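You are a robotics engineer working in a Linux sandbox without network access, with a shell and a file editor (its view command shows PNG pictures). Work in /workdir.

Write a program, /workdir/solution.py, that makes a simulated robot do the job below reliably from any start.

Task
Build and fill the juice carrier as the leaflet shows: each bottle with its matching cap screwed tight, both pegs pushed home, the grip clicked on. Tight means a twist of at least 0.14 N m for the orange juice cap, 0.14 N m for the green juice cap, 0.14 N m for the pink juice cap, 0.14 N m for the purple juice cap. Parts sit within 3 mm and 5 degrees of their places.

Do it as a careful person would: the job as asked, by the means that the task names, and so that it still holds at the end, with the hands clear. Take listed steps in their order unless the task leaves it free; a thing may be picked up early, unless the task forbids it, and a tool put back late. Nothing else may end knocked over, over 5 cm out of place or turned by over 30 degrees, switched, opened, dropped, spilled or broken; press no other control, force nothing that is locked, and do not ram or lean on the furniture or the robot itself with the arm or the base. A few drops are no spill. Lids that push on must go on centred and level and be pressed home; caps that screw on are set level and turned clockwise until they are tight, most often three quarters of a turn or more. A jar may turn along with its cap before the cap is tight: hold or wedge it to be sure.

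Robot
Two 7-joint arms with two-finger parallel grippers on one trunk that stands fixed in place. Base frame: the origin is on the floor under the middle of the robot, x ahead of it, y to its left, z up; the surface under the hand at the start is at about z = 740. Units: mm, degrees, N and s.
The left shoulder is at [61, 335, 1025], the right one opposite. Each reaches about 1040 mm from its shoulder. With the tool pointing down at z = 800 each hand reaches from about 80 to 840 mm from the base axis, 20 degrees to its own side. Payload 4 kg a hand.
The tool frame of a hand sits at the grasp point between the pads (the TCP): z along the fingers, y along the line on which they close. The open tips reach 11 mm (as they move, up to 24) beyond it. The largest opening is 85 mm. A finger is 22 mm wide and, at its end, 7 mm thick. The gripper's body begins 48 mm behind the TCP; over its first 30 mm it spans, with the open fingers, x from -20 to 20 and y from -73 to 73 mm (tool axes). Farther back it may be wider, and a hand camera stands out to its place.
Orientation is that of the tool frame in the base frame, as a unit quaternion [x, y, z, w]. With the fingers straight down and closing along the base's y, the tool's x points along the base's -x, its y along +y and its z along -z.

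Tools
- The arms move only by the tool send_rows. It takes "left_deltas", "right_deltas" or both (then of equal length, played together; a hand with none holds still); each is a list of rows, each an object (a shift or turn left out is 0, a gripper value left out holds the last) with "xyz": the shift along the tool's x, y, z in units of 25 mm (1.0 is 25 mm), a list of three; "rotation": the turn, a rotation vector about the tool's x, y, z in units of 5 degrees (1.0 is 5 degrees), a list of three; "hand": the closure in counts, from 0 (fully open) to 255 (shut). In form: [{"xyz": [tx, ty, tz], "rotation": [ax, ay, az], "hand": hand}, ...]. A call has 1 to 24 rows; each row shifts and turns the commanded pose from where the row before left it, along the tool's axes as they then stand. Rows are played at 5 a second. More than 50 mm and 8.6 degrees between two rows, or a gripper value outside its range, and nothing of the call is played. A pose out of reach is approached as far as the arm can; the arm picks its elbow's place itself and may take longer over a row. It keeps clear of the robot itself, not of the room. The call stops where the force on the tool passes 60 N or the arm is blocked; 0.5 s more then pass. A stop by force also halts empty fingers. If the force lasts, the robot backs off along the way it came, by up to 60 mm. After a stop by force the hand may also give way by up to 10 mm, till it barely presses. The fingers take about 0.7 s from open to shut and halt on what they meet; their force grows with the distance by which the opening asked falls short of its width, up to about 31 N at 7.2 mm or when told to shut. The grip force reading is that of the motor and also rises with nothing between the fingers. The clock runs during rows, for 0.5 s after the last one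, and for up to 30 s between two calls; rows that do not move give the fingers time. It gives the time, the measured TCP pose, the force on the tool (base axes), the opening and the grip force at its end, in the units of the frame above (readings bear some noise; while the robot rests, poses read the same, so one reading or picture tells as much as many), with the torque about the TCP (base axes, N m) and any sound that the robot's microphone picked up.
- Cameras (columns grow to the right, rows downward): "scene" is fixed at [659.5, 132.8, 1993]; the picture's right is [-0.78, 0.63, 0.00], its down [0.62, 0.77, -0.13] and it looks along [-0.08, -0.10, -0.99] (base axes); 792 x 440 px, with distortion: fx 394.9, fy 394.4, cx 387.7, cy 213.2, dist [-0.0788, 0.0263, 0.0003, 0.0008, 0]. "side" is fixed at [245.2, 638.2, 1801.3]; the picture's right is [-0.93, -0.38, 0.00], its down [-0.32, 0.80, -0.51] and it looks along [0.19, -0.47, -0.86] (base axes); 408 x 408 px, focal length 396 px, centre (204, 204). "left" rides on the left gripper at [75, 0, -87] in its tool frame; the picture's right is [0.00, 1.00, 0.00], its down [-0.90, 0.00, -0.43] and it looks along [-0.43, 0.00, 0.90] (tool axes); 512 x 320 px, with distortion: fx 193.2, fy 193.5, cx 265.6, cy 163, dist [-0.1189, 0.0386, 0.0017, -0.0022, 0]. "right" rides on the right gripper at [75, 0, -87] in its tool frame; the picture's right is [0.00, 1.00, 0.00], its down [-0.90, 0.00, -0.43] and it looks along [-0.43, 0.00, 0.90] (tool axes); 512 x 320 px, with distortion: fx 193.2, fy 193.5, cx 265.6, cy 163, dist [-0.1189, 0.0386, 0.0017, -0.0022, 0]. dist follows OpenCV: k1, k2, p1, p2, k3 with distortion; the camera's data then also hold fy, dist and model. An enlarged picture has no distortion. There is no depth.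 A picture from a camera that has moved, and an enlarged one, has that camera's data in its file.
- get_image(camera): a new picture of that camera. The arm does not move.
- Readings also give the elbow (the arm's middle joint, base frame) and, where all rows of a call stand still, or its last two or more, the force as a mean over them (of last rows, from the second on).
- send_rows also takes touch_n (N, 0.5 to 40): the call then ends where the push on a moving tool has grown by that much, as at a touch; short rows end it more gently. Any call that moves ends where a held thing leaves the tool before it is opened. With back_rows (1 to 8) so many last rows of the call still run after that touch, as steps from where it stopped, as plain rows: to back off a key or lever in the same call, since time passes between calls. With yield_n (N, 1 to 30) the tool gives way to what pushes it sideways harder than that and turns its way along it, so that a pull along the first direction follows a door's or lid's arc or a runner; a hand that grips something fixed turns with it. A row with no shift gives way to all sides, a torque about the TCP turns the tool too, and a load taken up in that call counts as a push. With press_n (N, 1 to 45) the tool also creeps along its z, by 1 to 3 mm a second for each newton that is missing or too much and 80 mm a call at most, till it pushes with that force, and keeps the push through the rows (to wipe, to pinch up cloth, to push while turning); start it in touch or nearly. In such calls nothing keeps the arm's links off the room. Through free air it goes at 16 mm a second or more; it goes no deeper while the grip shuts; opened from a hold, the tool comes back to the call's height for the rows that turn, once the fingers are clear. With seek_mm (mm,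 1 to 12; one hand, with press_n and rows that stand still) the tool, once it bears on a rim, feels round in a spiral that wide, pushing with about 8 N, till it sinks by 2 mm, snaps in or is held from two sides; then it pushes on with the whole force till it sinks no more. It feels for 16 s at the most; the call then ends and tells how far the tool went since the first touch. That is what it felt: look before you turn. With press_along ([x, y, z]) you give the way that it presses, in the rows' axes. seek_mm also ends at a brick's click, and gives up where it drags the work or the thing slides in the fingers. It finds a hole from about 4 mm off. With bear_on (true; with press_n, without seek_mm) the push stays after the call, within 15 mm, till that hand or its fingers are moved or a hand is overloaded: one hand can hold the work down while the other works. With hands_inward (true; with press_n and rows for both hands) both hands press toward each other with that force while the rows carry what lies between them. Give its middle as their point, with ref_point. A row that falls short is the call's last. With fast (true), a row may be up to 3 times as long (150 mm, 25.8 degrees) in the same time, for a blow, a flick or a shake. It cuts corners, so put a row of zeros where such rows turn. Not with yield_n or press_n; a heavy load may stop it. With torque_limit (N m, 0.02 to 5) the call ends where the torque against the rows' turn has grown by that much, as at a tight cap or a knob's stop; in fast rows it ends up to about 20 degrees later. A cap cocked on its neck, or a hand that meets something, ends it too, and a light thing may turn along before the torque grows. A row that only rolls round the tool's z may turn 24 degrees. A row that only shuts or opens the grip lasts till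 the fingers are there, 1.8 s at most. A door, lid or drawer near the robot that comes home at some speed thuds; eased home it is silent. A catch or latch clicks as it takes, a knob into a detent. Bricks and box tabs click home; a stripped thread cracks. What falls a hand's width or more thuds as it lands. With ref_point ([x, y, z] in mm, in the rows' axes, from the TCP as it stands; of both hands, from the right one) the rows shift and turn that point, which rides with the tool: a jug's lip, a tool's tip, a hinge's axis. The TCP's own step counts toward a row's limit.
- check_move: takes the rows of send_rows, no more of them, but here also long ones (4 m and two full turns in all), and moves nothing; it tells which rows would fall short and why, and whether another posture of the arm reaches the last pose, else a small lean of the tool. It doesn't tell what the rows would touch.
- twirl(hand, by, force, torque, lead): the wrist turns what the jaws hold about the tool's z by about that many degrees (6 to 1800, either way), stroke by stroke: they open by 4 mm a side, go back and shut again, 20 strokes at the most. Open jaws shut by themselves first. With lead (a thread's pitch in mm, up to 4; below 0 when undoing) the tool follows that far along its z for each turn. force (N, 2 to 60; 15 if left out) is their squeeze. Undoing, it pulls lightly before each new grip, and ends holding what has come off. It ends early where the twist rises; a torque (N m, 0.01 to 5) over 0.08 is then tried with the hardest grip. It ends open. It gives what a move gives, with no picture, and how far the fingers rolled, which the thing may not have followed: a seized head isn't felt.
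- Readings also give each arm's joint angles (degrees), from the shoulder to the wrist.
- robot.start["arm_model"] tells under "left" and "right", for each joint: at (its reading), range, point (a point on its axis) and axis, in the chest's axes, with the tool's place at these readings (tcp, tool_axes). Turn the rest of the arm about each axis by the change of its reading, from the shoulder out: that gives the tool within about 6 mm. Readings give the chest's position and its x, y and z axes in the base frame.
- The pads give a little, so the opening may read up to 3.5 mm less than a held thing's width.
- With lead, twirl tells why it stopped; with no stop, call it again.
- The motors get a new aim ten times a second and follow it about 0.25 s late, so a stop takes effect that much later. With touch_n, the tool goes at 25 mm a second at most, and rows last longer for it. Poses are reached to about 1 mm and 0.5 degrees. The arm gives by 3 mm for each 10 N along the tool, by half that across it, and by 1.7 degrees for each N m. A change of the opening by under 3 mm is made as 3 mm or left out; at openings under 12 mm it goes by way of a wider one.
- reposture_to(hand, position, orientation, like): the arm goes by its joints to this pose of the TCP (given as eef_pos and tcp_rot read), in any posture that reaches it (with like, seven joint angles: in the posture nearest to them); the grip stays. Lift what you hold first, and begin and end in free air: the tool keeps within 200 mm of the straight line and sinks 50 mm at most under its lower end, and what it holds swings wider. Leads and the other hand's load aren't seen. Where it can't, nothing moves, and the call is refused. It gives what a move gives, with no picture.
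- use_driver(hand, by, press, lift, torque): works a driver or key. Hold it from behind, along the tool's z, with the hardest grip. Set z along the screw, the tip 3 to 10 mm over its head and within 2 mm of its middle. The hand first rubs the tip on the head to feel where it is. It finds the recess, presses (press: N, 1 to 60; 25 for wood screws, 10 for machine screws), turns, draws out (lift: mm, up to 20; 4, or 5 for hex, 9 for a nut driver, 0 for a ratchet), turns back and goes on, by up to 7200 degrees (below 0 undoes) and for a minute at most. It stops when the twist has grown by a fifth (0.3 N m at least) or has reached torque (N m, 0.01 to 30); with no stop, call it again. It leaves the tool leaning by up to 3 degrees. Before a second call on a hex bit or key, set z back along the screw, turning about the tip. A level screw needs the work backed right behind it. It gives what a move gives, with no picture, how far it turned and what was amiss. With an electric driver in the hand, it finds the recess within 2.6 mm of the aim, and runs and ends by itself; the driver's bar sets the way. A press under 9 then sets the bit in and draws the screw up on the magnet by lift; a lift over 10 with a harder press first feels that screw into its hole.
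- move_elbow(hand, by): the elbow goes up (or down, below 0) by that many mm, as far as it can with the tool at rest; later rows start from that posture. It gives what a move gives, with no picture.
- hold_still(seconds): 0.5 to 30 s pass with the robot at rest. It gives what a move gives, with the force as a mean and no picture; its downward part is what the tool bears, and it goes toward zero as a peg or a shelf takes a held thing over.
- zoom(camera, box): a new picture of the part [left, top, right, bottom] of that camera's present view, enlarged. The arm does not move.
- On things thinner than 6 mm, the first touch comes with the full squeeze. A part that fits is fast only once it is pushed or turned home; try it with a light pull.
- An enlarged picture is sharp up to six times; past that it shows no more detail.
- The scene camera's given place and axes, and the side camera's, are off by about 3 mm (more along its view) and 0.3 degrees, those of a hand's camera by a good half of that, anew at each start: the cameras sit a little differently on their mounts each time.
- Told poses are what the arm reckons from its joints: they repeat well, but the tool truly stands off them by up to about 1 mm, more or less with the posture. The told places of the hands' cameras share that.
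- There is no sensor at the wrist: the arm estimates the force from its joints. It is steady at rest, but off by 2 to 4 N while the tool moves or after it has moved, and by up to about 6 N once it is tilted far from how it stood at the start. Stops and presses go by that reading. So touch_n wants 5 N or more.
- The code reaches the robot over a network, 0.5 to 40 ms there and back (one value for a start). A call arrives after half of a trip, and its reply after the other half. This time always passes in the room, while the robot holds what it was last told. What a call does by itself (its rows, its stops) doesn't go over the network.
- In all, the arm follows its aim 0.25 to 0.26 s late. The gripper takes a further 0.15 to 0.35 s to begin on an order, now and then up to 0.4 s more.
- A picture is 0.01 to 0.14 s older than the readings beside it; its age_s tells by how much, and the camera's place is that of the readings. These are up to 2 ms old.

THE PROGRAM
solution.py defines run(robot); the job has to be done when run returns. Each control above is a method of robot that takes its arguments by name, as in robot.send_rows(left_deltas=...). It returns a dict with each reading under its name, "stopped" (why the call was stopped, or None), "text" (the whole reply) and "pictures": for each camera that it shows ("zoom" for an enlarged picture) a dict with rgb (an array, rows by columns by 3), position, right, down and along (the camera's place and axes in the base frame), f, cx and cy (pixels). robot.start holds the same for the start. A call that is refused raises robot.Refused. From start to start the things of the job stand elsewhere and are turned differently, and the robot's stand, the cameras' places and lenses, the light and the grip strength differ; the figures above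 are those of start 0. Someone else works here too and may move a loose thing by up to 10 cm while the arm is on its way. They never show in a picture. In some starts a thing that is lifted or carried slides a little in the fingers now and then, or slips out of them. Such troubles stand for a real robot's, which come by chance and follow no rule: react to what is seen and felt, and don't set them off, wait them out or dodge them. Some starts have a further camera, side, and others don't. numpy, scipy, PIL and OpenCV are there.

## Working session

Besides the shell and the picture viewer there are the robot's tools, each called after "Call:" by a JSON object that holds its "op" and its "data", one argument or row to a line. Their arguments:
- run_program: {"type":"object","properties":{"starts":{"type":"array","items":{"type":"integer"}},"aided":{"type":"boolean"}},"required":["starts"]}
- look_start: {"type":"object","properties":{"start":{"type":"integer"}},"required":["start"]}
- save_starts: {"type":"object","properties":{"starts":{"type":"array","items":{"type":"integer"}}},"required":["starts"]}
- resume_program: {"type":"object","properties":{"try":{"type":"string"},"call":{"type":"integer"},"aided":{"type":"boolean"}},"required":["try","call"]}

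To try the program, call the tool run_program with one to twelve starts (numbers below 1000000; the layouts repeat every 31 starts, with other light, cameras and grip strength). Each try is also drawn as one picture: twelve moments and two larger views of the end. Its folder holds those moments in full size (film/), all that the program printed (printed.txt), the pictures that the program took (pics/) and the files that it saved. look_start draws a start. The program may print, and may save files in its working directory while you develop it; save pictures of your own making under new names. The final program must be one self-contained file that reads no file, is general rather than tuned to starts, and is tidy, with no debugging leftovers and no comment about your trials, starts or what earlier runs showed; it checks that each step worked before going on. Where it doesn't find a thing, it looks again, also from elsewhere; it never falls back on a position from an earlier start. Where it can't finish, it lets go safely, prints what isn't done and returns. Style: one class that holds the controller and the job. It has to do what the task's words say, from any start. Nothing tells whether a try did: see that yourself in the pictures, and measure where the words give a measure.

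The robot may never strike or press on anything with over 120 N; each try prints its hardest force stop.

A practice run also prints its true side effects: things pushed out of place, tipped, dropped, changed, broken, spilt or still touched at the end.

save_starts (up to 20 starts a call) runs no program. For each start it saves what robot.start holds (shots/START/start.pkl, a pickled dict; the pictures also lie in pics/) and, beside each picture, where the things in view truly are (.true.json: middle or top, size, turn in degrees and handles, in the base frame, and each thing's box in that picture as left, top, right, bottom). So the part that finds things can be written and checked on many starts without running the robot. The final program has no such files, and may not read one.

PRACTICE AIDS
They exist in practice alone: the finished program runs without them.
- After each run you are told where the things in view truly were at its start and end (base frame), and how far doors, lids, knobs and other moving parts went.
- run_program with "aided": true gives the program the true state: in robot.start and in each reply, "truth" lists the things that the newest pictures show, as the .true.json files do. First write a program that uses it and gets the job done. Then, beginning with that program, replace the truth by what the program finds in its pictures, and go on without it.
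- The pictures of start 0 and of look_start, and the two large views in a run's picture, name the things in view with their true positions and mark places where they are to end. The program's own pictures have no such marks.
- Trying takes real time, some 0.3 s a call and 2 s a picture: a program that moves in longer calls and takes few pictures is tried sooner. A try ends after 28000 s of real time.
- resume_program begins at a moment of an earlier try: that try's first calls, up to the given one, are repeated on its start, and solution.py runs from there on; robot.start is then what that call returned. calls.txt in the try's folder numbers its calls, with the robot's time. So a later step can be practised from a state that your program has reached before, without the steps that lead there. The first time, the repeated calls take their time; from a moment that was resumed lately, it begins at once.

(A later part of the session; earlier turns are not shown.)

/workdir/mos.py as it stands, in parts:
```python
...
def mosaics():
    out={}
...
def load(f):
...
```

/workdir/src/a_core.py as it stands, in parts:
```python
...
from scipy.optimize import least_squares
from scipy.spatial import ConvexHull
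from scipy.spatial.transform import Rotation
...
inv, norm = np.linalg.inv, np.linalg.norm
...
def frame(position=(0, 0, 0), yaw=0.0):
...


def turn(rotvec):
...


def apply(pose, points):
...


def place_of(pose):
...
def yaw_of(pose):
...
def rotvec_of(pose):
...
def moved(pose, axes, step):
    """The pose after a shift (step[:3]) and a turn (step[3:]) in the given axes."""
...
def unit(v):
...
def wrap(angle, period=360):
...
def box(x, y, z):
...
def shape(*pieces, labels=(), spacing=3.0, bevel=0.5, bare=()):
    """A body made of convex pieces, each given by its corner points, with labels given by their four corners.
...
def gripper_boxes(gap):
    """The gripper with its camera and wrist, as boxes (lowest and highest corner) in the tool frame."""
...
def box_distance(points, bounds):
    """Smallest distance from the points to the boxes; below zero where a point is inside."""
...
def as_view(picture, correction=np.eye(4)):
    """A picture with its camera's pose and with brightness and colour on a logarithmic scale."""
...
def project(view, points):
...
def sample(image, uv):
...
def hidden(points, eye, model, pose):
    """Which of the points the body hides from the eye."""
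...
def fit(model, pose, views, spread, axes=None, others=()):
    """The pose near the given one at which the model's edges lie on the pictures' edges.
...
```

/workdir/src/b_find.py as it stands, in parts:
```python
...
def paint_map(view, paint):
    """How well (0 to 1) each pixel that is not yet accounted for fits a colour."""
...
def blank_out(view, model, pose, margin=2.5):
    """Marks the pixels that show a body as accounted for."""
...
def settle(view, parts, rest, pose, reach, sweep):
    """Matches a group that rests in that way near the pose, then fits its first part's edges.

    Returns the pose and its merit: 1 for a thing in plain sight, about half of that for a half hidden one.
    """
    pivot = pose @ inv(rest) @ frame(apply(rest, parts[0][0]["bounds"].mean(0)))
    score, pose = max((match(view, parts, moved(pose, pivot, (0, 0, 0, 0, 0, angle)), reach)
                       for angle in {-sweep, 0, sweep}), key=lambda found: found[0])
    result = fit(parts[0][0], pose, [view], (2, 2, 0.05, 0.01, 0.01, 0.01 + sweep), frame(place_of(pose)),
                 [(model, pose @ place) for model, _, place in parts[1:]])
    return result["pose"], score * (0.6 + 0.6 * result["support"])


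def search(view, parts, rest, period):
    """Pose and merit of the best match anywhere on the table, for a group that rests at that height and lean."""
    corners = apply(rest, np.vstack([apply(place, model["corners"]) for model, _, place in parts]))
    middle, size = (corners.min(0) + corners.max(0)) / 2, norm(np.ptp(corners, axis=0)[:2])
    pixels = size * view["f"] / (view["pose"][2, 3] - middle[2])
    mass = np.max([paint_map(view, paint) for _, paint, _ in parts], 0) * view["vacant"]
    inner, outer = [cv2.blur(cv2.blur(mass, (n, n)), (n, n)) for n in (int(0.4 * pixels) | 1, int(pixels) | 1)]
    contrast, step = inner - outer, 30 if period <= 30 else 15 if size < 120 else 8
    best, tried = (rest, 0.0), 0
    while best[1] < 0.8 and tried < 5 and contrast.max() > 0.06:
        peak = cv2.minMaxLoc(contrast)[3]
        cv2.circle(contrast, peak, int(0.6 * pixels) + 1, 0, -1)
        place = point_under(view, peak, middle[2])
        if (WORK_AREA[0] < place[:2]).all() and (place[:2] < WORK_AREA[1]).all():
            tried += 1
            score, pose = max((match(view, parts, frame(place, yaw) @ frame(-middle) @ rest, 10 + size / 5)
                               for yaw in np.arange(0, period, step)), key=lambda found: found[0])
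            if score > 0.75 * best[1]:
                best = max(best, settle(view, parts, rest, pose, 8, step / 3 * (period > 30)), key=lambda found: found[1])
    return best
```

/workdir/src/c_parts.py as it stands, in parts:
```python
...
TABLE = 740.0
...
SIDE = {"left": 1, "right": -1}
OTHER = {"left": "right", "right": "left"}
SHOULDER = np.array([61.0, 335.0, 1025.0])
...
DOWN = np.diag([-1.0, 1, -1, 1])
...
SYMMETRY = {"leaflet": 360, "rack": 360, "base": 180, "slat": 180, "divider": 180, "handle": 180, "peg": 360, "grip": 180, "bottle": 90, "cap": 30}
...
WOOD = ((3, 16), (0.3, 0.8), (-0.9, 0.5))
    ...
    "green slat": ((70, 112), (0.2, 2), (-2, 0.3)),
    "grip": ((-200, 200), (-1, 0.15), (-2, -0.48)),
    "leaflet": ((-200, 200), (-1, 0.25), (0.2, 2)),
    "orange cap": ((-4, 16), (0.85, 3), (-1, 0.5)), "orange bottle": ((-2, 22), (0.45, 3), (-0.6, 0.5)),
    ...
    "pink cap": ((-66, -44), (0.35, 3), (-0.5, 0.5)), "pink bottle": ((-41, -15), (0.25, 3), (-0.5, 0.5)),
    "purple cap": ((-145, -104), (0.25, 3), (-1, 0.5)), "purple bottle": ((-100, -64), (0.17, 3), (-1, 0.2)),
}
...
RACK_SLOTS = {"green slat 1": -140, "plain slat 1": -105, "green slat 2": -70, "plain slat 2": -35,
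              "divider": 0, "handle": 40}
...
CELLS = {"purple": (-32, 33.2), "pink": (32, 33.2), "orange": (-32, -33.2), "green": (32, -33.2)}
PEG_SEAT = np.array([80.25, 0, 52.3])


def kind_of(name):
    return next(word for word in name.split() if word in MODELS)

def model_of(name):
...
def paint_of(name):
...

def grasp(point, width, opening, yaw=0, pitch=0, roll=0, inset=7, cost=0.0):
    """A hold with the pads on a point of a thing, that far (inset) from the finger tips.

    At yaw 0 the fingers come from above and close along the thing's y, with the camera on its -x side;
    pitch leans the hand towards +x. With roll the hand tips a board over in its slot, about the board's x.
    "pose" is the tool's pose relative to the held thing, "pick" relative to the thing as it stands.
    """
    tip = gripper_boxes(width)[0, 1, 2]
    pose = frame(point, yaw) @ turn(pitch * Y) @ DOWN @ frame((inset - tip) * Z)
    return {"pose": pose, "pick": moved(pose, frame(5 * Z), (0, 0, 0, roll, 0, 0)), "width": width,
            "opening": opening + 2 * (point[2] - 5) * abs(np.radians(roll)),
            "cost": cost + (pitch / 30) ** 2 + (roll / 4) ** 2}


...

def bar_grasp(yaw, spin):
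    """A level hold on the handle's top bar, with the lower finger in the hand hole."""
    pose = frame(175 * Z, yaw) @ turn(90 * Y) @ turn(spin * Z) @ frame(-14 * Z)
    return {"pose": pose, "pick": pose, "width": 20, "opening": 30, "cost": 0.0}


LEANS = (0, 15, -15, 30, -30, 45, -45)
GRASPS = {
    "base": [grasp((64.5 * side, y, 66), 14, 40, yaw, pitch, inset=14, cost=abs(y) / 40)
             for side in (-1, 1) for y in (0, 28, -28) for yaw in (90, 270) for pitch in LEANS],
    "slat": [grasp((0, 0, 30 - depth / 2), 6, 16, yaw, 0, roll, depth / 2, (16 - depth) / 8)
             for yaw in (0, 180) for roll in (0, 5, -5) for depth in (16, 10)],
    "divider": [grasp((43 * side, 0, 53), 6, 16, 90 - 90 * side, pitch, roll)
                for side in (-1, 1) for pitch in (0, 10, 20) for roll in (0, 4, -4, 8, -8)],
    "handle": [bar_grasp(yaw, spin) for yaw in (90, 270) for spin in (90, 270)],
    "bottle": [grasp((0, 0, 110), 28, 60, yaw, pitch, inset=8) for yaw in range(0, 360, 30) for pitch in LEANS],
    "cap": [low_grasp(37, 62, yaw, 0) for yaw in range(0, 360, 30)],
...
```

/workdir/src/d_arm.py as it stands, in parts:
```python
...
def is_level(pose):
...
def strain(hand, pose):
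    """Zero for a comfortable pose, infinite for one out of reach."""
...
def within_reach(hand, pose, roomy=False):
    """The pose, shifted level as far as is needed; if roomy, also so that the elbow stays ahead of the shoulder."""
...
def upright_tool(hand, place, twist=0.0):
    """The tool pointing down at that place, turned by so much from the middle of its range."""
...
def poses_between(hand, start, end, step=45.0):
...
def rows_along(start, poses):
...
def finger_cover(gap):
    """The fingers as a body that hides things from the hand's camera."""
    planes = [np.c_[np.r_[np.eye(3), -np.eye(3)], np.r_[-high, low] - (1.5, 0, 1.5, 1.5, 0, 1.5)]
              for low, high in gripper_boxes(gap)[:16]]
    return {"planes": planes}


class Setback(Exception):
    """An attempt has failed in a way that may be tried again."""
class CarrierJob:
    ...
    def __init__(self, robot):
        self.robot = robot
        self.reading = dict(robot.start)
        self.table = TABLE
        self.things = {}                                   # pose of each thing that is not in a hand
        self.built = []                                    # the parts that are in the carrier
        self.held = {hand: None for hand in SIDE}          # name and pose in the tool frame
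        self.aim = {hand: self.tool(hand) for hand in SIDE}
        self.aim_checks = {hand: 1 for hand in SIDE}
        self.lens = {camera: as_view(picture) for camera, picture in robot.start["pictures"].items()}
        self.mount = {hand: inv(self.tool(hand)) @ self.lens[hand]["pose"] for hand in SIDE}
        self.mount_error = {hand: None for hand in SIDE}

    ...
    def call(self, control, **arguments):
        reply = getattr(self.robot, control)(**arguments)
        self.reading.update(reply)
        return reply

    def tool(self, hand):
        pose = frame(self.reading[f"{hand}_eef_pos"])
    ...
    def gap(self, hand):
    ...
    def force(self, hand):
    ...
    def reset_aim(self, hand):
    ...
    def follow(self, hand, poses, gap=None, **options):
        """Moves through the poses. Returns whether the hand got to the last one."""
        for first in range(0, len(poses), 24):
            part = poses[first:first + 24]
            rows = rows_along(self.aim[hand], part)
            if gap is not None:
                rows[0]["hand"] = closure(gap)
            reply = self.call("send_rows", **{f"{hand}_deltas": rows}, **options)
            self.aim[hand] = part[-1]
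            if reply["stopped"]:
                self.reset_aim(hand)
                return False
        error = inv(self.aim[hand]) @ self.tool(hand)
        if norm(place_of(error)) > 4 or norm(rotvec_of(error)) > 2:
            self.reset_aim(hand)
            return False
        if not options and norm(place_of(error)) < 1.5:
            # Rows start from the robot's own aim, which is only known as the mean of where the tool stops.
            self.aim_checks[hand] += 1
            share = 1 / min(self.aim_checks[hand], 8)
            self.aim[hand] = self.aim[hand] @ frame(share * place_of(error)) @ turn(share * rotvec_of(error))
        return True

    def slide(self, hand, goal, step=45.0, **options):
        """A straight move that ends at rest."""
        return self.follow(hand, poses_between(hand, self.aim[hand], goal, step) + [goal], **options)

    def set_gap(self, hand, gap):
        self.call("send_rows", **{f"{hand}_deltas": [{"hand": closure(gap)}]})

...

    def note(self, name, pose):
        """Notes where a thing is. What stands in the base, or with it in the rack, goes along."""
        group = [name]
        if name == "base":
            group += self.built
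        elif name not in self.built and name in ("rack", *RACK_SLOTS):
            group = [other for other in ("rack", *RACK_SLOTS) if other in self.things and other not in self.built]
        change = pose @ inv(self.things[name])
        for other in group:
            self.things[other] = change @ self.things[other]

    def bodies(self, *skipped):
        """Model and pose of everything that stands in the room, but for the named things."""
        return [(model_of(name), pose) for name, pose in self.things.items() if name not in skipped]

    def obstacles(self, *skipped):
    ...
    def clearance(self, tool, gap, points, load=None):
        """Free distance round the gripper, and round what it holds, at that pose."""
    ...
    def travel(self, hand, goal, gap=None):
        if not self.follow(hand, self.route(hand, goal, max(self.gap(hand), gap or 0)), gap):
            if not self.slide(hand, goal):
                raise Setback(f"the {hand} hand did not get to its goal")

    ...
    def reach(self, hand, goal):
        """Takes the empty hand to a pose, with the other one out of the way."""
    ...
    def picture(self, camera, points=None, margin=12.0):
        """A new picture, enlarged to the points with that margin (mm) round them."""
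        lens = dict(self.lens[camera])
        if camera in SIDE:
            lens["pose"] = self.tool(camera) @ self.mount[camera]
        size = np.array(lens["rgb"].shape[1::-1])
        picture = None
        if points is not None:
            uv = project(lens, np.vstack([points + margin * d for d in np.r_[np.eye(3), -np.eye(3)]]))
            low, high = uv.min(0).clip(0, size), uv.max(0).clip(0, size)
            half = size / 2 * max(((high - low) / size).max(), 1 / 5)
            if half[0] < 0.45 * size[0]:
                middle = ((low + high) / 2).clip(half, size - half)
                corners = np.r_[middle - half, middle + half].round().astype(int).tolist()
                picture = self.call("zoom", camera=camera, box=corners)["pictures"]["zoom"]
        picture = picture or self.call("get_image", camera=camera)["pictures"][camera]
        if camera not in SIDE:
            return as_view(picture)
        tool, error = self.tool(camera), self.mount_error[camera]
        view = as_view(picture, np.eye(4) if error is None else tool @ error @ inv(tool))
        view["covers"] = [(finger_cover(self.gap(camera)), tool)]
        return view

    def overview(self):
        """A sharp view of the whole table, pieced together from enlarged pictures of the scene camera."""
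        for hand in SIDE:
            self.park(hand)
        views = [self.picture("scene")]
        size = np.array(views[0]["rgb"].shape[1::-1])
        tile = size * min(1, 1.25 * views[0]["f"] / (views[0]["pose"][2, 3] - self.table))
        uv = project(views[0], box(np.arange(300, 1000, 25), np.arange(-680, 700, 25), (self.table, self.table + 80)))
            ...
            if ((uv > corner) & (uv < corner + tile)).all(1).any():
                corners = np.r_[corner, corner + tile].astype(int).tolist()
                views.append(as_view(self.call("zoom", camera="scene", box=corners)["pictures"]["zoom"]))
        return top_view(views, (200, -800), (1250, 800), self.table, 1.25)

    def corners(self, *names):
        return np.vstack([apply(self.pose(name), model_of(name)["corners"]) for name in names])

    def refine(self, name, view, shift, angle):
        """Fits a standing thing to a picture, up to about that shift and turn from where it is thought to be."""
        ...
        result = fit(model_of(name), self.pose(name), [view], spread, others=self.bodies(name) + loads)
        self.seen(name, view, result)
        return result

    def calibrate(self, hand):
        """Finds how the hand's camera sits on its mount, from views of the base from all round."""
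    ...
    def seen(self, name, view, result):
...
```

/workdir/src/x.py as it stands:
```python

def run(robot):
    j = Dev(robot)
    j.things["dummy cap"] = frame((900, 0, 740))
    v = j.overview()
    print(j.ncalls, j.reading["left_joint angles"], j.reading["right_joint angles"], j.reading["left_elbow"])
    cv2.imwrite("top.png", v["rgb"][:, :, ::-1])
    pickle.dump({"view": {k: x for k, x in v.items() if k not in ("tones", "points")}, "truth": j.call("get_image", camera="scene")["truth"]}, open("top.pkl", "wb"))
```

```bash
cd /workdir; cp -r src tmp/src_ctx3; python3 - <<'E'
b=open('src/b_find.py').read()
b=b.replace('''def search(view, parts, rest, period):''','''def search(view, parts, rest, yaws):''')
b=b.replace('''    contrast, step = inner - outer, 30 if period <= 30 else 15 if size < 120 else 8
    best, tried = (rest, 0.0), 0
''','''    contrast, best, tried = inner - outer, (rest, 0.0), 0
''')
b=b.replace('''for yaw in np.arange(0, period, step)), key''','''for yaw in yaws), key''')
b=b.replace('''                best = max(best, settle(view, parts, rest, pose, 8, step / 3 * (period > 30)), key=lambda found: found[1])''','''                found = settle(view, parts, rest, pose, 8 + size / 25, np.ptp(yaws[:2]) / 3)
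                best = max(best, found, key=lambda found: found[1])''')
b=b.replace('''    result = fit(parts[0][0], pose, [view], (2, 2, 0.05, 0.01, 0.01, 0.01 + sweep), frame(place_of(pose)),
''','''    result = fit(parts[0][0], pose, [view], (reach / 5, reach / 5, 0.05, 0.01, 0.01, 0.01 + sweep), frame(place_of(pose)),
''')
b+='''

def paint_share(view, model, paint, pose, others):
    """How much of what the picture should show of a body has its colour."""
    points = apply(pose, 0.9 * model["skin"] + 0.1 * model["bounds"].mean(0))
    uv = project(view, points)
    shown = (uv > 0).all(1) & (uv < view["rgb"].shape[1::-1]).all(1)
    for body, place in [*others, *view["covers"]]:
        shown[shown] = ~hidden(points[shown], place_of(view["pose"]), body, place)
    return sample(paint_map(view, paint), uv[shown][None]).mean() if shown.any() else 0.0
'''
open('src/b_find.py','w').write(b)

c=open('src/c_parts.py').read()
c=c.replace('(-1, 0.25), (0.2, 2))','(-1, 0.25), (0.15, 2))').replace('(-2, -0.48)),','(-2, -0.44)),').replace('(0.17, 3), (-1, 0.2)','(0.14, 3), (-1, 0.2)')
c=c.replace('''PEG_SEAT = np.array([80.25, 0, 52.3])
''','''PEG_SEAT = np.array([80.25, 0, 52.3])
CAP_HEIGHT = 106.0             # of a tight cap's rim over its bottle's foot
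KIT = ["leaflet", "base", "rack", *RACK_SLOTS, *[f"{colour} {kind}" for kind in ("cap", "bottle") for colour in CELLS],
       "peg 1", "peg 2", "grip"]
''')
i=c.index('def grasp(point'); j=c.index('def bar_grasp')
c=c[:i]+'''def yaws_of(name):
    """The turns in which a thing is searched for. The leaflet faces the robot."""
    if name == "leaflet":
        return np.arange(-30, 31, 6)
    return np.arange(0, SYMMETRY[kind_of(name)], {"cap": 30, "bottle": 15, "peg": 15}.get(kind_of(name), 9))


def grasp(point, width, opening, yaw=0, pitch=0, roll=0, inset=7, cost=0.0, skew=0):
    """A hold with the pads on a point of a thing, that far (inset) from the finger tips.

    At yaw 0 the fingers come from above and close along the thing's y, with the camera on its -x side;
    pitch leans the hand towards +x. With roll the hand tips a board over in its slot, about the board's x,
    and with skew it turns a small thing on the table as the fingers close.
    "pose" is the tool's pose relative to the held thing, "pick" relative to the thing as it stands.
    """
    tip = gripper_boxes(width)[0, 1, 2]
    pose = frame(point, yaw) @ turn(pitch * Y) @ DOWN @ frame((inset - tip) * Z)
    return {"pose": pose, "pick": moved(pose, frame((*point[:2], 5)), (0, 0, 0, roll, 0, skew)), "width": width,
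            "opening": opening + 2 * (point[2] - 5) * abs(np.radians(roll)), "slack": 3 + abs(skew) / 4,
            "cost": cost + (pitch / 30) ** 2 + (roll / 4) ** 2 + (skew / 15) ** 2}


def low_grasp(width, opening, yaw, pitch, x=0.0, skew=0):
    """A hold on a low thing, with the finger tips just over the table."""
    height = 2.5 + 6 * np.cos(np.radians(pitch)) + 11 * abs(np.sin(np.radians(pitch)))
    return grasp((x, 0, height), width, opening, yaw, pitch, inset=6, skew=skew)


'''+c[j:]
c=c.replace('''"opening": 30, "cost": 0.0}''','''"opening": 30, "slack": 3, "cost": 0.0}''')
c=c.replace('''    "handle": [bar_grasp(yaw, spin) for yaw in (90, 270) for spin in (90, 270)],''','''    "handle": [bar_grasp(yaw, spin) for yaw in (90, 270) for spin in (90, 270)]
    + [grasp((0, 0, 175), 8, 30, yaw, pitch, inset=10, cost=1) for yaw in (0, 180) for pitch in LEANS[:5]],''')
c+='''
# Holds that only serve to move a thing to another place on the table.
ROUGH_GRASPS = {
    **GRASPS,
    "cap": [low_grasp(37, 62, yaw, pitch) for yaw in range(0, 360, 20) for pitch in (0, -15, -25, -35)],
    "peg": [low_grasp(width, width + 30, yaw, pitch, x, skew) for pitch in (0, -20, -35, -45, -55)
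            for width, yaw, x in ((16, 0, 0), (16, 180, 0), (38, 90, -10), (38, 270, -10))
            for skew in ((0, 15, -15, 30, -30) if width == 16 else (0, 12, -12))],
    "grip": GRASPS["grip"] + [low_grasp(width, opening, yaw + side, pitch, 0, skew) for side in (0, 180)
                              for width, opening, yaw, skews in ((18, 60, 0, (0, 20, -20, 35, -35)), (76, 85, 90, (0,)))
                              for pitch in (0, -20, -35, -45, -55) for skew in skews],
}
'''
open('src/c_parts.py','w').write(c)

d=open('src/d_arm.py').read()
d=d.replace('''    return {"planes": planes}''','''    return {"planes": planes, "pieces": [box(*bounds.T) for bounds in gripper_boxes(gap)[:16]]}''')
d=d.replace('''        self.things = {}                                   # pose of each thing that is not in a hand
        self.built = []                                    # the parts that are in the carrier
        self.held = {hand: None for hand in SIDE}          # name and pose in the tool frame
''','''        self.things = {name: frame((0, y, 12)) for name, y in RACK_SLOTS.items()}
        self.things["rack"] = frame()                      # pose of each thing that was found and is not in a hand
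        self.racked = list(RACK_SLOTS)                     # the boards that stand in the rack
        self.built = []                                    # the parts that are in the carrier
        self.absent = []                                   # things and poses at which a close look did not find them
        self.held = {hand: None for hand in SIDE}          # name and pose in the tool frame
        self.grip_gap, self.origin = 0.0, None             # the opening at the last grip, and where that thing stood
        self.sounds = []
        self.scene_error = np.eye(4)
''')
d=d.replace('''        self.reading.update(reply)
        return reply
''','''        self.reading.update(reply)
        self.sounds += [line for line in reply["text"].splitlines() if line.startswith("heard")]
        return reply
''')
d=d.replace('''            self.aim[hand] = part[-1]
            if reply["stopped"]:
                self.reset_aim(hand)
                return False
''','''            self.aim[hand] = part[-1]
            if reply["stopped"]:
                self.reset_aim(hand)
            self.check_hold(hand)
            if reply["stopped"]:
                return False
''')
d=d.replace('''    def slide(self, hand, goal''','''    def check_hold(self, hand):
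        if self.held[hand] and self.gap(hand) < self.grip_gap - 3:
            name = self.held[hand][0]
            self.held[hand] = None
            raise Setback(f"the {name} slipped out of the fingers")

    def slide(self, hand, goal''')
d=d.replace('''    def set_gap(self, hand, gap):''','''    def slide_both(self, goals, step):
        paths = {hand: poses_between(hand, self.aim[hand], goals[hand], step) for hand in SIDE}
        count = max(len(path) for path in paths.values())
        reply = self.call("send_rows", **{f"{hand}_deltas": rows_along(self.aim[hand], path) + [{}] * (count - len(path))
                                          for hand, path in paths.items()})
        self.aim.update({hand: self.tool(hand) for hand in SIDE} if reply["stopped"] else goals)
        return not reply["stopped"]

    def set_gap(self, hand, gap):''')
i=d.index('    def note(self'); j=d.index('    def bodies(')
d=d[:i]+'''    def group(self, name):
        """The things that move as one with the named one."""
        if name == "base":
            return ["base", *self.built]
        return ["rack", *self.racked] if name in ("rack", *self.racked) else [name]

    def note(self, name, pose):
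        """Notes where a thing is. What stands in the base, or with it in the rack, goes along."""
        change = pose @ inv(self.things.setdefault(name, pose))
        for other in self.group(name):
            self.things[other] = change @ self.things[other]

'''+d[j:]
d=d.replace('''            if not self.slide(hand, goal):
                raise''','''            if self.reading["stopped"] or not self.slide(hand, goal):
                raise''')
d=d.replace('''        self.reset_aim(hand)

    def prepare''','''        self.reset_aim(hand)
        self.check_hold(hand)

    def prepare''')
d=d.replace('''        if camera not in SIDE:
            return as_view(picture)''','''        if camera not in SIDE:
            return as_view(picture, self.scene_error)''')
d=d.replace('''                corners = np.r_[corner, corner + tile].astype(int).tolist()
                views.append(as_view(self.call("zoom", camera="scene", box=corners)["pictures"]["zoom"]))''','''                reply = self.call("zoom", camera="scene", box=np.r_[corner, corner + tile].astype(int).tolist())
                views.append(as_view(reply["pictures"]["zoom"], self.scene_error))''')
d=d.replace('''    def corners(self, *names):''','''    def find(self, view, name):
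        """Searches a picture for a thing. Returns whether it was found; if not, it stays where it was last seen."""
        old = self.things.get(name)
        parts = [(model_of(other), paint_of(other), np.eye(4) if other == name else inv(old) @ self.things[other])
                 for other in self.group(name)]
        period = SYMMETRY[kind_of(name)] if len(parts) == 1 or name != "base" else 180
        yaws = yaws_of(name) if len(parts) == 1 else yaws_of("rack")
        pose, merit = search(view, parts, frame(self.table * Z), yaws)
        self.found(name, view, pose, merit)
        if merit > 0.33:
            if old is not None:
                pose = pose @ frame(yaw=period * round((yaw_of(old) - yaw_of(pose)) / period))
            if old is None or norm(place_of(pose) - place_of(old)) > 6 or norm(rotvec_of(inv(old) @ pose)) > 15:
                self.note(name, pose)
            for model, _, place in parts:
                blank_out(view, model, pose @ place)
        return merit > 0.33

    def survey(self, wanted):
        """Finds everything on the table anew, as things may have been moved. The wanted thing has to be found."""
        view = self.overview()
        for name in KIT:
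            if name not in self.built + self.racked:
                for pose in [pose for other, pose in self.absent if other == name and paint_map(view, WOOD).size]:
                    blank_out(view, model_of(name), pose)
                self.find(view, name)
        for name in ("base", "rack", wanted):
            if name not in self.things or self.things[name][2, 3] < self.table - 50:
                self.look_around(name)

    def look_around(self, name):
        """Searches for a thing that the scene camera does not show with the hands' cameras."""
        likely = "right" if kind_of(name) in ("cap", "bottle") else "left"
        for hand in (likely, OTHER[likely]):
            for x, y, twist in ((650, 330, 0), (450, 400, 90), (450, 150, -90), (650, 60, 0), (600, 560, 0)):
                self.reach(hand, upright_tool(hand, (x, y * SIDE[hand], 1030), twist))
                view = self.picture(hand)
                paint_map(view, paint_of(name))
                for model, pose in self.bodies(*self.group(name)):
                    blank_out(view, model, pose, 4)
                if self.find(view, name):
                    return
        raise Setback(f"the {name} is nowhere to be seen")

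    def found(self, name, view, pose, merit):
        pass

    def corners(self, *names):''')
d=d.replace('''        self.seen(name, view, result)
        return result

    def calibrate''','''        result["share"] = paint_share(view, model_of(name), paint_of(name), result["pose"], self.bodies(name) + loads)
        self.seen(name, view, result)
        return result

    def calibrate''')
open('src/d_arm.py','w').write(d)
E
cat > src/e_job.py <<'E'

    # -------------------------------------------------------------- planning

    def choose(self, name, pose, goals, grasps, rise=20.0, hands=SIDE):
        """Cost, hand, grasp and goal of the best way to take a thing from that pose to one of the goals."""
        points, options = self.obstacles(name), []
        for hand, hold in itertools.product(hands, grasps):
            tool = pose @ hold["pick"]
            cost = hold["cost"] + strain(hand, tool)
            cost = max(cost, hold["cost"] + strain(hand, frame(25 * Z) @ tool)) if cost < np.inf else cost
            for goal in goals if cost < np.inf else ():
                tool = goal @ hold["pose"]
                options.append((cost + max(strain(hand, tool), strain(hand, frame(rise * Z) @ tool)), hand, hold, goal))
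        best, known = (np.inf, None, None, None), {}

        def crowding(tool, opening):
            key = tool.tobytes()
            if key not in known:
                free = min(self.clearance(tool @ frame(-back * Z), opening, points) for back in (0, 20, 45, 85))
                known[key] = np.inf if free < 0.5 else 6 * max(0, 1 - free / 8) ** 2
            return known[key]

        for cost, hand, hold, goal in sorted(options, key=lambda option: option[0]):
            if cost >= best[0]:
                break
            cost += crowding(pose @ hold["pick"], hold["opening"])
            if cost < best[0]:
                cost += crowding(frame(3 * Z) @ goal @ hold["pose"], hold["width"] + 8)
            if cost < best[0]:
                best = (cost, hand, hold, goal)
        return best

    def free_places(self, name, taken):
        """Poses on the table with room round them, away from the taken place, the handiest first."""
        points = self.obstacles(name)
        grid = np.array(list(itertools.product(range(330, 760, 25), range(-575, 600, 25))), float)
        size = norm(model_of(name)["corners"][:, :2], axis=1).max()
        room = np.minimum(cKDTree(points[:, :2]).query(grid)[0], norm(grid - place_of(taken)[:2], axis=1) - 150) - size
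        here = place_of(self.pose(name))[:2]
        span = norm(grid - SHOULDER[:2] * (1, np.sign(here[1])), axis=1)
        cost = np.abs(span - 520) + 0.3 * norm(grid - here, axis=1) + 4 * (70 - room).clip(0)
        places = []
        for k in np.argsort(cost):
            if room[k] > 20 and len(places) < 4 and all(norm(grid[k] - other) > 70 for other in places):
                places.append(grid[k])
        step = 45 if SYMMETRY[kind_of(name)] > 90 else 30
        return [frame((*place, self.table), yaw) for place in places for yaw in range(0, SYMMETRY[kind_of(name)], step)]

    def plan(self, name, goals, rise, hands=SIDE):
        """Hand, grasp and goal to take a part to one of the goals. An awkward one is first moved to a better place."""
        kind = kind_of(name)
        cost, *choice = self.choose(name, self.pose(name), goals, GRASPS[kind], rise, hands)
        if cost > 9 and name not in RACK_SLOTS:
            stops = [(self.choose(name, place, goals, GRASPS[kind], rise, hands)[0], place)
                     for place in self.free_places(name, self.pose("base"))]
            least = min([later for later, _ in stops], default=np.inf)
            places = [place @ frame(yaw=yaw) for later, place in stops if later <= least + 2
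                      for yaw in range(0, 360, SYMMETRY[kind])]
            first, *move = self.choose(name, self.pose(name), places, ROUGH_GRASPS[kind])
            if max(first, least) + 3 < cost:
                self.relocate(name, *move)
                self.survey(name)
                cost, *choice = self.choose(name, self.pose(name), goals, GRASPS[kind], rise, hands)
        if cost == np.inf:
            raise Setback(f"there is no way to take the {name}")
        return choice

    def seats(self, name, *seats):
        """The poses that a part may have in those seats in the base."""
        return [self.pose("base") @ seat @ frame(yaw=yaw) for seat in seats for yaw in range(0, 360, SYMMETRY[kind_of(name)])]

    # -------------------------------------------------------------- picking and placing

    def inspect(self, hand, name, tool, shift=4.0, angle=4.0):
        """Looks at a thing from that pose of the hand, and notes exactly where it is."""
        self.reach(hand, tool)
        result = self.refine(name, self.picture(hand, self.corners(name), 20), shift, angle)
        if result["support"] < 0.3 or result["share"] < 0.3:
            if self.group(name) == [name]:
                self.absent.append((name, self.things.pop(name)))
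            raise Setback(f"the {name} is not where it was")
        self.note(name, result["pose"])

    def take(self, hand, name, hold, lift=25.0):
        """Looks at a thing from close by, grips it and lifts it."""
        self.inspect(hand, name, self.pose(name) @ hold["pick"] @ frame(-85 * Z))
        tool = self.pose(name) @ hold["pick"]
        self.slide(hand, tool @ frame(-40 * Z), gap=hold["opening"])
        if not self.slide(hand, tool, 10, touch_n=8):
            raise Setback(f"the fingers met something beside the {name}")
        self.set_gap(hand, 0)
        if not -4 < self.gap(hand) - hold["width"] < hold["slack"]:
            self.set_gap(hand, hold["opening"])
            raise Setback(f"the fingers missed the {name}")
        along = place_of(inv(tool) @ self.tool(hand)) * (1, 0, 1)
        self.held[hand] = (name, frame(-along) @ inv(hold["pose"]))
        self.grip_gap, self.origin = min(self.gap(hand), hold["width"]), self.things.pop(name)
        self.racked = [other for other in self.racked if other != name]
        self.slide(hand, self.aim[hand] @ frame(lift * inv(hold["pose"])[:3, 2]), 10)

    def let_go(self, hand, opening, back=45.0):
        """Opens the fingers and draws them back."""
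        name = self.held[hand][0]
        self.things[name] = self.pose(name)
        self.held[hand] = None
        self.set_gap(hand, opening)
        self.slide(hand, within_reach(hand, self.aim[hand] @ frame(-back * Z)), 20)

    def carry(self, hand, goal):
        """Takes the held thing to that pose."""
        self.travel(hand, goal @ inv(self.held[hand][1]))

    def lower(self, hand, goal, step=5.0, touch=6.0):
        """Moves the held thing straight to that pose, or till it touches. Returns how far it is short."""
        tool = goal @ inv(self.held[hand][1])
        way = unit(place_of(tool) - place_of(self.aim[hand]))
        self.slide(hand, tool, step, touch_n=touch)
        return (place_of(tool) - place_of(self.tool(hand))) @ way

    def set_down(self, hand, goal):
        """Stands the held thing at that pose."""
        name = self.held[hand][0]
        self.carry(hand, frame(20 * Z) @ goal)
        self.check_load(hand, self.picture(hand, self.corners(name), 20))
        self.carry(hand, frame(15 * Z) @ goal)
        self.lower(hand, frame(-1.5 * Z) @ goal)
        self.let_go(hand, self.gap(hand) + (10 if name in RACK_SLOTS else 24))
        self.things[name] = frame((*place_of(self.things[name])[:2], goal[2, 3]), yaw_of(self.things[name]))

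    def relocate(self, name, hand, hold, goal):
        if hand is None:
            raise Setback(f"there is no way to move the {name}")
        self.take(hand, name, hold)
        self.set_down(hand, goal)

    def check_load(self, hand, view):
        """Fits the held thing to a picture: it may have slid or swung between the pads."""
        name = self.held[hand][0]
        near, far = [fit(model_of(name), self.pose(name), [view], (shift, 0.4, shift, 0.4, angle, 0.4),
                         self.tool(hand), self.bodies()) for shift, angle in ((1.5, 2), (6, 9))]
        result = far if far["support"] > near["support"] + 0.1 else near
        self.seen(name, view, result)
        self.held[hand] = (name, inv(self.tool(hand)) @ result["pose"])

    def line_up(self, hand, hosts, place):
        """Carries the held part to a pose relative to the thing that takes it, and looks at both from there."""
        name = self.held[hand][0]
        for _ in range(3):
            self.carry(hand, self.pose(hosts[-1]) @ place)
            view = self.picture(hand, self.corners(name, *hosts), 3)
            for host in hosts:
                result = self.refine(host, view, 1.5, 1.5)
                if result["count"] > 40 and result["support"] < 0.25:
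                    raise Setback(f"the {host} is not where it was")
                self.note(host, result["pose"])
            self.check_load(hand, view)
            error = inv(self.pose(hosts[-1]) @ place) @ self.pose(name)
            if norm(place_of(error)) < 4 and norm(rotvec_of(error)) < 3:
                return

    def ease_in(self, hand, start, depth, radius=1.1, touch=8.0):
        """Lowers the held part from that pose in small circles, so that it finds the edges of its opening."""
        back = inv(self.held[hand][1])
        self.slide(hand, start @ back, 15)
        poses = []
        for k, share in enumerate(np.linspace(0, 1, 2 * int(depth) + 1)[1:]):
            swing = radius * min(1, 3 * np.sin(np.pi * share))
            poses.append(start @ frame((swing * np.cos(1.25 * k), swing * np.sin(1.25 * k), -depth * share)) @ back)
        return self.follow(hand, poses, touch_n=touch)

    def feed(self, hand, goal, mouths):
        """Lowers the held part into its seat, circling at the heights of the mouths and wherever it catches."""
        name, mouths, catches = self.held[hand][0], list(mouths), 0
        while catches < 3:
            if mouths:
                start = goal @ frame((mouths.pop(0) + 2) * Z)
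                free = self.pose(name)[2, 3] < start[2, 3] + 8 or self.lower(hand, start) < 2
                free = free and self.ease_in(hand, start, min(7, start[2, 3] - goal[2, 3]))
            else:
                free = self.lower(hand, goal @ frame(-1 * Z)) < 4
                if free:
                    return True
            if not free:
                catches += 1
                mouths.insert(0, self.pose(name)[2, 3] - goal[2, 3] + 3)
        return False

    def misfit(self, hand, name, seat):
        """Looks at a part in the carrier and notes its pose. Returns that pose relative to its seat."""
        view = self.picture(hand, self.corners("base", name), 5)
        self.note("base", self.refine("base", view, 2, 2)["pose"])
        self.things[name] = self.pose("base") @ seat
        result = fit(model_of(name), self.pose(name), [view], (1.5, 1.5, 2, 1, 1, 2), others=self.bodies(name))
        result["share"] = paint_share(view, model_of(name), paint_of(name), result["pose"], self.bodies(name))
        self.seen(name, view, result)
        if result["support"] < 0.2 or result["share"] < 0.2:
            del self.things[name]
            raise Setback(f"the {name} is not in the carrier")
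        self.things[name] = result["pose"]
        return inv(self.pose("base") @ seat) @ result["pose"]

    def confirm(self, hand, name, seat):
        """Counts a part as built if it is seen to sit in its seat."""
        error = self.misfit(hand, name, seat)
        if norm(place_of(error)) > 5 or norm(rotvec_of(error)) > 6:
            raise Setback(f"the {name} does not sit right")
        self.things[name] = self.pose("base") @ seat
        self.built.append(name)

    # -------------------------------------------------------------- the steps of the leaflet

    def working_place(self):
        """A place for the base that both hands reach well, and the loose things that are in the way there."""
        room = np.array([[(-92, -88, 0), (92, 88, 40)], [(-100, -135, 60), (100, 135, 300)]], float)
        bodies = {name: apply(pose, model_of(name)["skin"][::3]) for name, pose in self.things.items() if name != "base"}
        options = []
        for x, y in itertools.product(range(400, 541, 20), range(-100, 61, 20)):
            spot = frame((x, y, self.table), 100)
            free = {name: box_distance(apply(inv(spot), points), room) for name, points in bodies.items()}
            blocking = [name for name in free if free[name] < 3]
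            cost = norm((x - 450, 1.5 * y)) + 4 * max(0, 20 - min(v for v in free.values() if v >= 3))
            cost += sum(1e4 if name in ("leaflet", "rack", *self.racked) else 110 for name in blocking)
            options.append((cost, spot, blocking))
        return min(options, key=lambda option: option[0])[1:]

    def place_base(self, name):
        """Brings the base within reach of both hands, with its peg holes to the left and right."""
        if self.mount_error["left"] is None and (self.scene_error == np.eye(4)).all():
            before = self.pose(name)
            hand = "left" if before[1, 3] > 0 else "right"
            self.inspect(hand, name, upright_tool(hand, place_of(before) + 190 * Z), 8, 3)
            self.scene_error = frame((place_of(self.pose(name)) - place_of(before)) * (1, 1, 0))
            self.things.update({other: self.scene_error @ pose for other, pose in self.things.items() if other != name})
        spot, blocking = self.working_place()
        for other in blocking:
            places = [place @ frame(yaw=yaw) for place in self.free_places(other, spot)
                      for yaw in range(0, 360, SYMMETRY[kind_of(other)])]
            self.relocate(other, *self.choose(other, self.pose(other), places, ROUGH_GRASPS[kind_of(other)])[1:])
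            self.survey(name)
        error = inv(spot) @ self.pose(name)
        if norm(place_of(error)) > 8 or abs(wrap(yaw_of(error), 180)) > 6:
            hand, *move = self.choose(name, self.pose(name), [spot, spot @ frame(yaw=180)], GRASPS[name])[1:]
            self.relocate(name, hand, *move)
        for hand in sorted(SIDE, key=lambda hand: -abs(self.aim[hand][1, 3]), reverse=True):
            self.calibrate(hand)

    def insert(self, name, seats, mouths, aside, hands=SIDE, lift=25.0):
        """Takes a part and lowers it into one of the seats in the base. It is lined up that far aside of it."""
        hand, hold, goal = self.plan(name, self.seats(name, *seats), mouths[0] + 8, hands)
        seat = inv(self.pose("base")) @ goal
        if is_level(goal @ hold["pose"]):
            self.inspect(hand, "base", upright_tool(hand, place_of(self.pose("base")) + 200 * Z))
        self.take(hand, name, hold, lift)
        above = frame((mouths[0] + 8) * Z) @ seat
        for _ in range(3):
            self.line_up(hand, ["base"], frame(np.multiply(aside, np.sign(place_of(seat) + 1))) @ above)
            self.carry(hand, self.pose("base") @ above)
            if self.feed(hand, self.pose("base") @ seat, mouths):
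                break
            self.slide(hand, self.pose("base") @ above @ inv(self.held[hand][1]), 15)
        else:
            raise Setback(f"the {name} does not go in")
        self.let_go(hand, hold["width"] + 8, 70)
        self.confirm(hand, name, seat)

    def free_seats(self, name, seats):
        taken = [place_of(inv(self.pose("base")) @ self.pose(other)) for other in self.built if kind_of(other) == kind_of(name)]
        return [seat for seat in seats if all(norm(place_of(seat) - place) > 25 for place in taken)]

    def fit_slat(self, name):
        height = 12 if "plain" in name else 42
        self.insert(name, self.free_seats(name, [frame((0, y, height)) for y in (62.25, -62.25)]), (78 - height,), 25 * Y)

    def fit_divider(self, name):
        seat = frame(12 * Z, 90)
        if name in self.racked and abs((inv(self.pose("rack")) @ self.pose(name))[0, 3]) < 20:
            self.free_divider(seat)
        self.insert(name, [seat], (60, 8), 95 * X)

    def free_divider(self, seat):
        """Slides the divider along its slot till one end stands out far enough from the handle board to be gripped."""
        start, points, options = self.pose("divider"), self.obstacles("divider"), []
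        for side in (-1, 1):
            end = start @ frame(42 * side * X)
            later = min(100, self.choose("divider", end, self.seats("divider", seat), GRASPS["divider"], 68)[0])
            for hand, pitch, roll in itertools.product(SIDE, (-20, -30, -40), (0, 8, -8)):
                pusher = frame((-72 * side, 0, 52)) @ turn(roll * X) @ grasp((0, 0, 0), 0, 0, 90, pitch)["pose"]
                cost = sum(strain(hand, tool) + max(0, 10 - self.clearance(tool, 0, points))
                           for tool in (start @ pusher, end @ pusher))
                options.append((cost + later + abs(roll) / 4, hand, side, pusher))
        _, hand, side, pusher = min(options, key=lambda option: option[0])
        self.inspect(hand, "divider", start @ pusher @ frame(-85 * Z))
        start = self.pose("divider")
        ready = start @ frame(-7 * side * X) @ pusher
        self.slide(hand, ready @ frame(-45 * Z), gap=0)
        if not self.slide(hand, ready, 10, touch_n=8):
            raise Setback("the fingers met something beside the divider")
        self.slide(hand, start @ frame(42 * side * X) @ pusher, 6, touch_n=8)
        self.things["divider"] = start @ frame((inv(start) @ self.tool(hand) @ inv(pusher))[0, 3] * X)
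        self.slide(hand, self.aim[hand] @ frame(-45 * Z))

    def fit_bottle(self, name):
        self.insert(name, [frame((*CELLS[name.split()[0]], 12))], (66, 8), 0 * X)

    def fit_cap(self, name):
        bottle = name.replace("cap", "bottle")
        seats = [self.pose(bottle) @ frame(CAP_HEIGHT * Z, yaw) for yaw in range(0, 360, 30)]
        hand, hold, goal = self.plan(name, seats, 20)
        seat = inv(self.pose(bottle)) @ goal
        self.take(hand, name, hold)
        for _ in range(3):
            self.line_up(hand, ["base", bottle], seat @ frame(27 * Z - 40 * hold["pose"][:3, 0]))
            goal = self.pose(bottle) @ seat
            self.carry(hand, goal @ frame(22 * Z))
            self.ease_in(hand, goal @ frame(14 * Z), 7, 0.7)
            self.lower(hand, goal @ frame(-3 * Z), 2)
            if self.screw_on(hand, goal):
                break
        else:
            raise Setback(f"the {name} does not screw on")
        self.let_go(hand, 50)
        self.things[name] = self.pose(bottle) @ seat
        self.built.append(name)
        self.inspect(hand, "base", self.aim[hand] @ frame(-50 * Z), 5, 6)

    def screw_on(self, hand, goal):
        """Turns the held cap till it is tight. If it does not run down to the goal, it is taken off again."""
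        name = self.held[hand][0]
        reply = self.call("twirl", hand=hand, by=900, force=20, torque=0.2, lead=3.3)
        self.reset_aim(hand)
        self.set_gap(hand, 0)
        if not reply["stopped"] or reply["fingers rolled"] < 150 or self.pose(name)[2, 3] > goal[2, 3] + 3:
            self.call("twirl", hand=hand, by=-600, force=20, lead=-3.3)
            self.reset_aim(hand)
            self.set_gap(hand, 0)
            self.slide(hand, frame(25 * Z) @ self.aim[hand], 3, touch_n=8)
            return False
        # A last turn with the hardest grip; then back, so that the bottle stands square in its cell again.
        self.call("send_rows", **{f"{hand}_deltas": [{}] * 3 + [{"rotation": [0, 0, 0.3]}] * 8}, press_n=8)
        self.reset_aim(hand)
        self.slide(hand, self.aim[hand] @ frame(-1.5 * Z, -8), 1)
        return True

    def fit_handle(self, name):
        self.insert(name, [frame(12 * Z)], (66, 30, 8), 60 * Z, lift=30)

    def start_peg(self, name):
        """Sets a peg into a free hole, as far as it goes while nothing holds the carrier."""
        seats = self.free_seats(name, [frame(yaw=side) @ frame(PEG_SEAT + 10 * X) for side in (0, 180)])
        hand, hold, goal = self.plan(name, self.seats(name, *seats), 20)
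        seat = inv(self.pose("base")) @ goal @ frame(-10 * X)
        self.take(hand, name, hold)
        for _ in range(4):
            self.line_up(hand, ["base"], seat @ frame(32 * X))
            self.slide(hand, self.pose("base") @ seat @ frame(24 * X) @ inv(self.held[hand][1]), 3)
            self.lower(hand, self.pose("base") @ seat @ frame(8 * X), 1.5, 15)
            view = self.picture(hand, self.corners(name, "base"), 3)
            self.note("base", self.refine("base", view, 4, 3)["pose"])
            self.check_load(hand, view)
            if (inv(self.pose("base") @ seat) @ self.pose(name))[0, 3] < 17.5:
                break
            self.slide(hand, frame(15 * self.pose(name)[:3, 0]) @ self.aim[hand], 3)
        else:
            raise Setback(f"the {name} does not go in")
        self.let_go(hand, 30)
        self.built.append(name)

    def press_pegs(self, _):
        """Pushes both pegs home at once, so that each hand backs the carrier against the other."""
        self.inspect("left", "base", upright_tool("left", place_of(self.pose("base")) + (0, 110, 240)), 3, 3)
        base, pushers, outward = self.pose("base"), {}, {}
        for hand in SIDE:
            end = base @ frame(yaw=0 if base[1, 0] * SIDE[hand] > 0 else 180)
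            outward[hand] = end[:3, 0]
            pushers[hand] = end @ frame((89, 0, 59)) @ grasp((0, 0, 0), 0, 0, 180, -25, inset=0)["pose"] @ frame(11 * X)

        def standing_off(distance):
            return {hand: frame(distance * outward[hand]) @ pushers[hand] for hand in SIDE}

        for hand, goal in standing_off(30).items():
            self.prepare(hand, goal)
            self.travel(hand, goal @ frame(-60 * Z), 0)
            self.slide(hand, goal, 15)
        for distance in (17, *np.arange(14, -45, -2.5)):
            free = self.slide_both(standing_off(distance), 4)
            rest = sum((place_of(self.tool(hand)) - place_of(pushers[hand])) @ outward[hand] for hand in SIDE)
            push = np.mean([self.force(hand) @ outward[hand] for hand in SIDE])
            if not free or push > (30 if rest < 1 else 48) or rest < -8:
                break
        self.slide_both(standing_off(10), 4)
        self.slide_both(standing_off(30), 10)
        self.slide_both({hand: self.aim[hand] @ frame(-60 * Z) for hand in SIDE}, 20)
        for hand in SIDE:
            self.set_gap(hand, 85)
            name = max((name for name in self.built if kind_of(name) == "peg"),
                       key=lambda name: place_of(self.pose(name)) @ outward[hand])
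            self.built.remove(name)
            self.misfit(hand, name, inv(base) @ frame(place_of(base), yaw_of(frame() if False else base)) @ frame(yaw=0 if base[:3, 0] @ outward[hand] > 0 else 180) @ frame(PEG_SEAT))
            self.built.append(name)
        if abs(rest) > 4:
            raise Setback("the pegs are not home")

    def fit_grip(self, name):
        self.sounds.clear()
        hand, hold, goal = self.plan(name, self.seats(name, frame(183 * Z)), 30)
        seat = inv(self.pose("handle")) @ goal
        self.take(hand, name, hold)
        self.line_up(hand, ["base", "handle"], seat @ frame((0, 25, 24)))
        goal = self.pose("handle") @ seat
        self.carry(hand, goal @ frame(24 * Z))
        self.ease_in(hand, goal @ frame(17 * Z), 6, 0.8)
        if self.lower(hand, goal @ frame(-2 * Z), 2, 7) > 8:
            raise Setback("the grip does not go over the handle")
        self.let_go(hand, 28, 30)
        self.things[name] = goal
        self.built.append(name)

    def click_grip(self, _):
        """Presses the grip down with the shut fingers till it snaps in."""
        pushers = [self.pose("grip") @ grasp((0, 0, 20), 0, 0, yaw, inset=0)["pose"] for yaw in (0, 180)]
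        hand, pusher = min(itertools.product(SIDE, pushers), key=lambda option: strain(*option))
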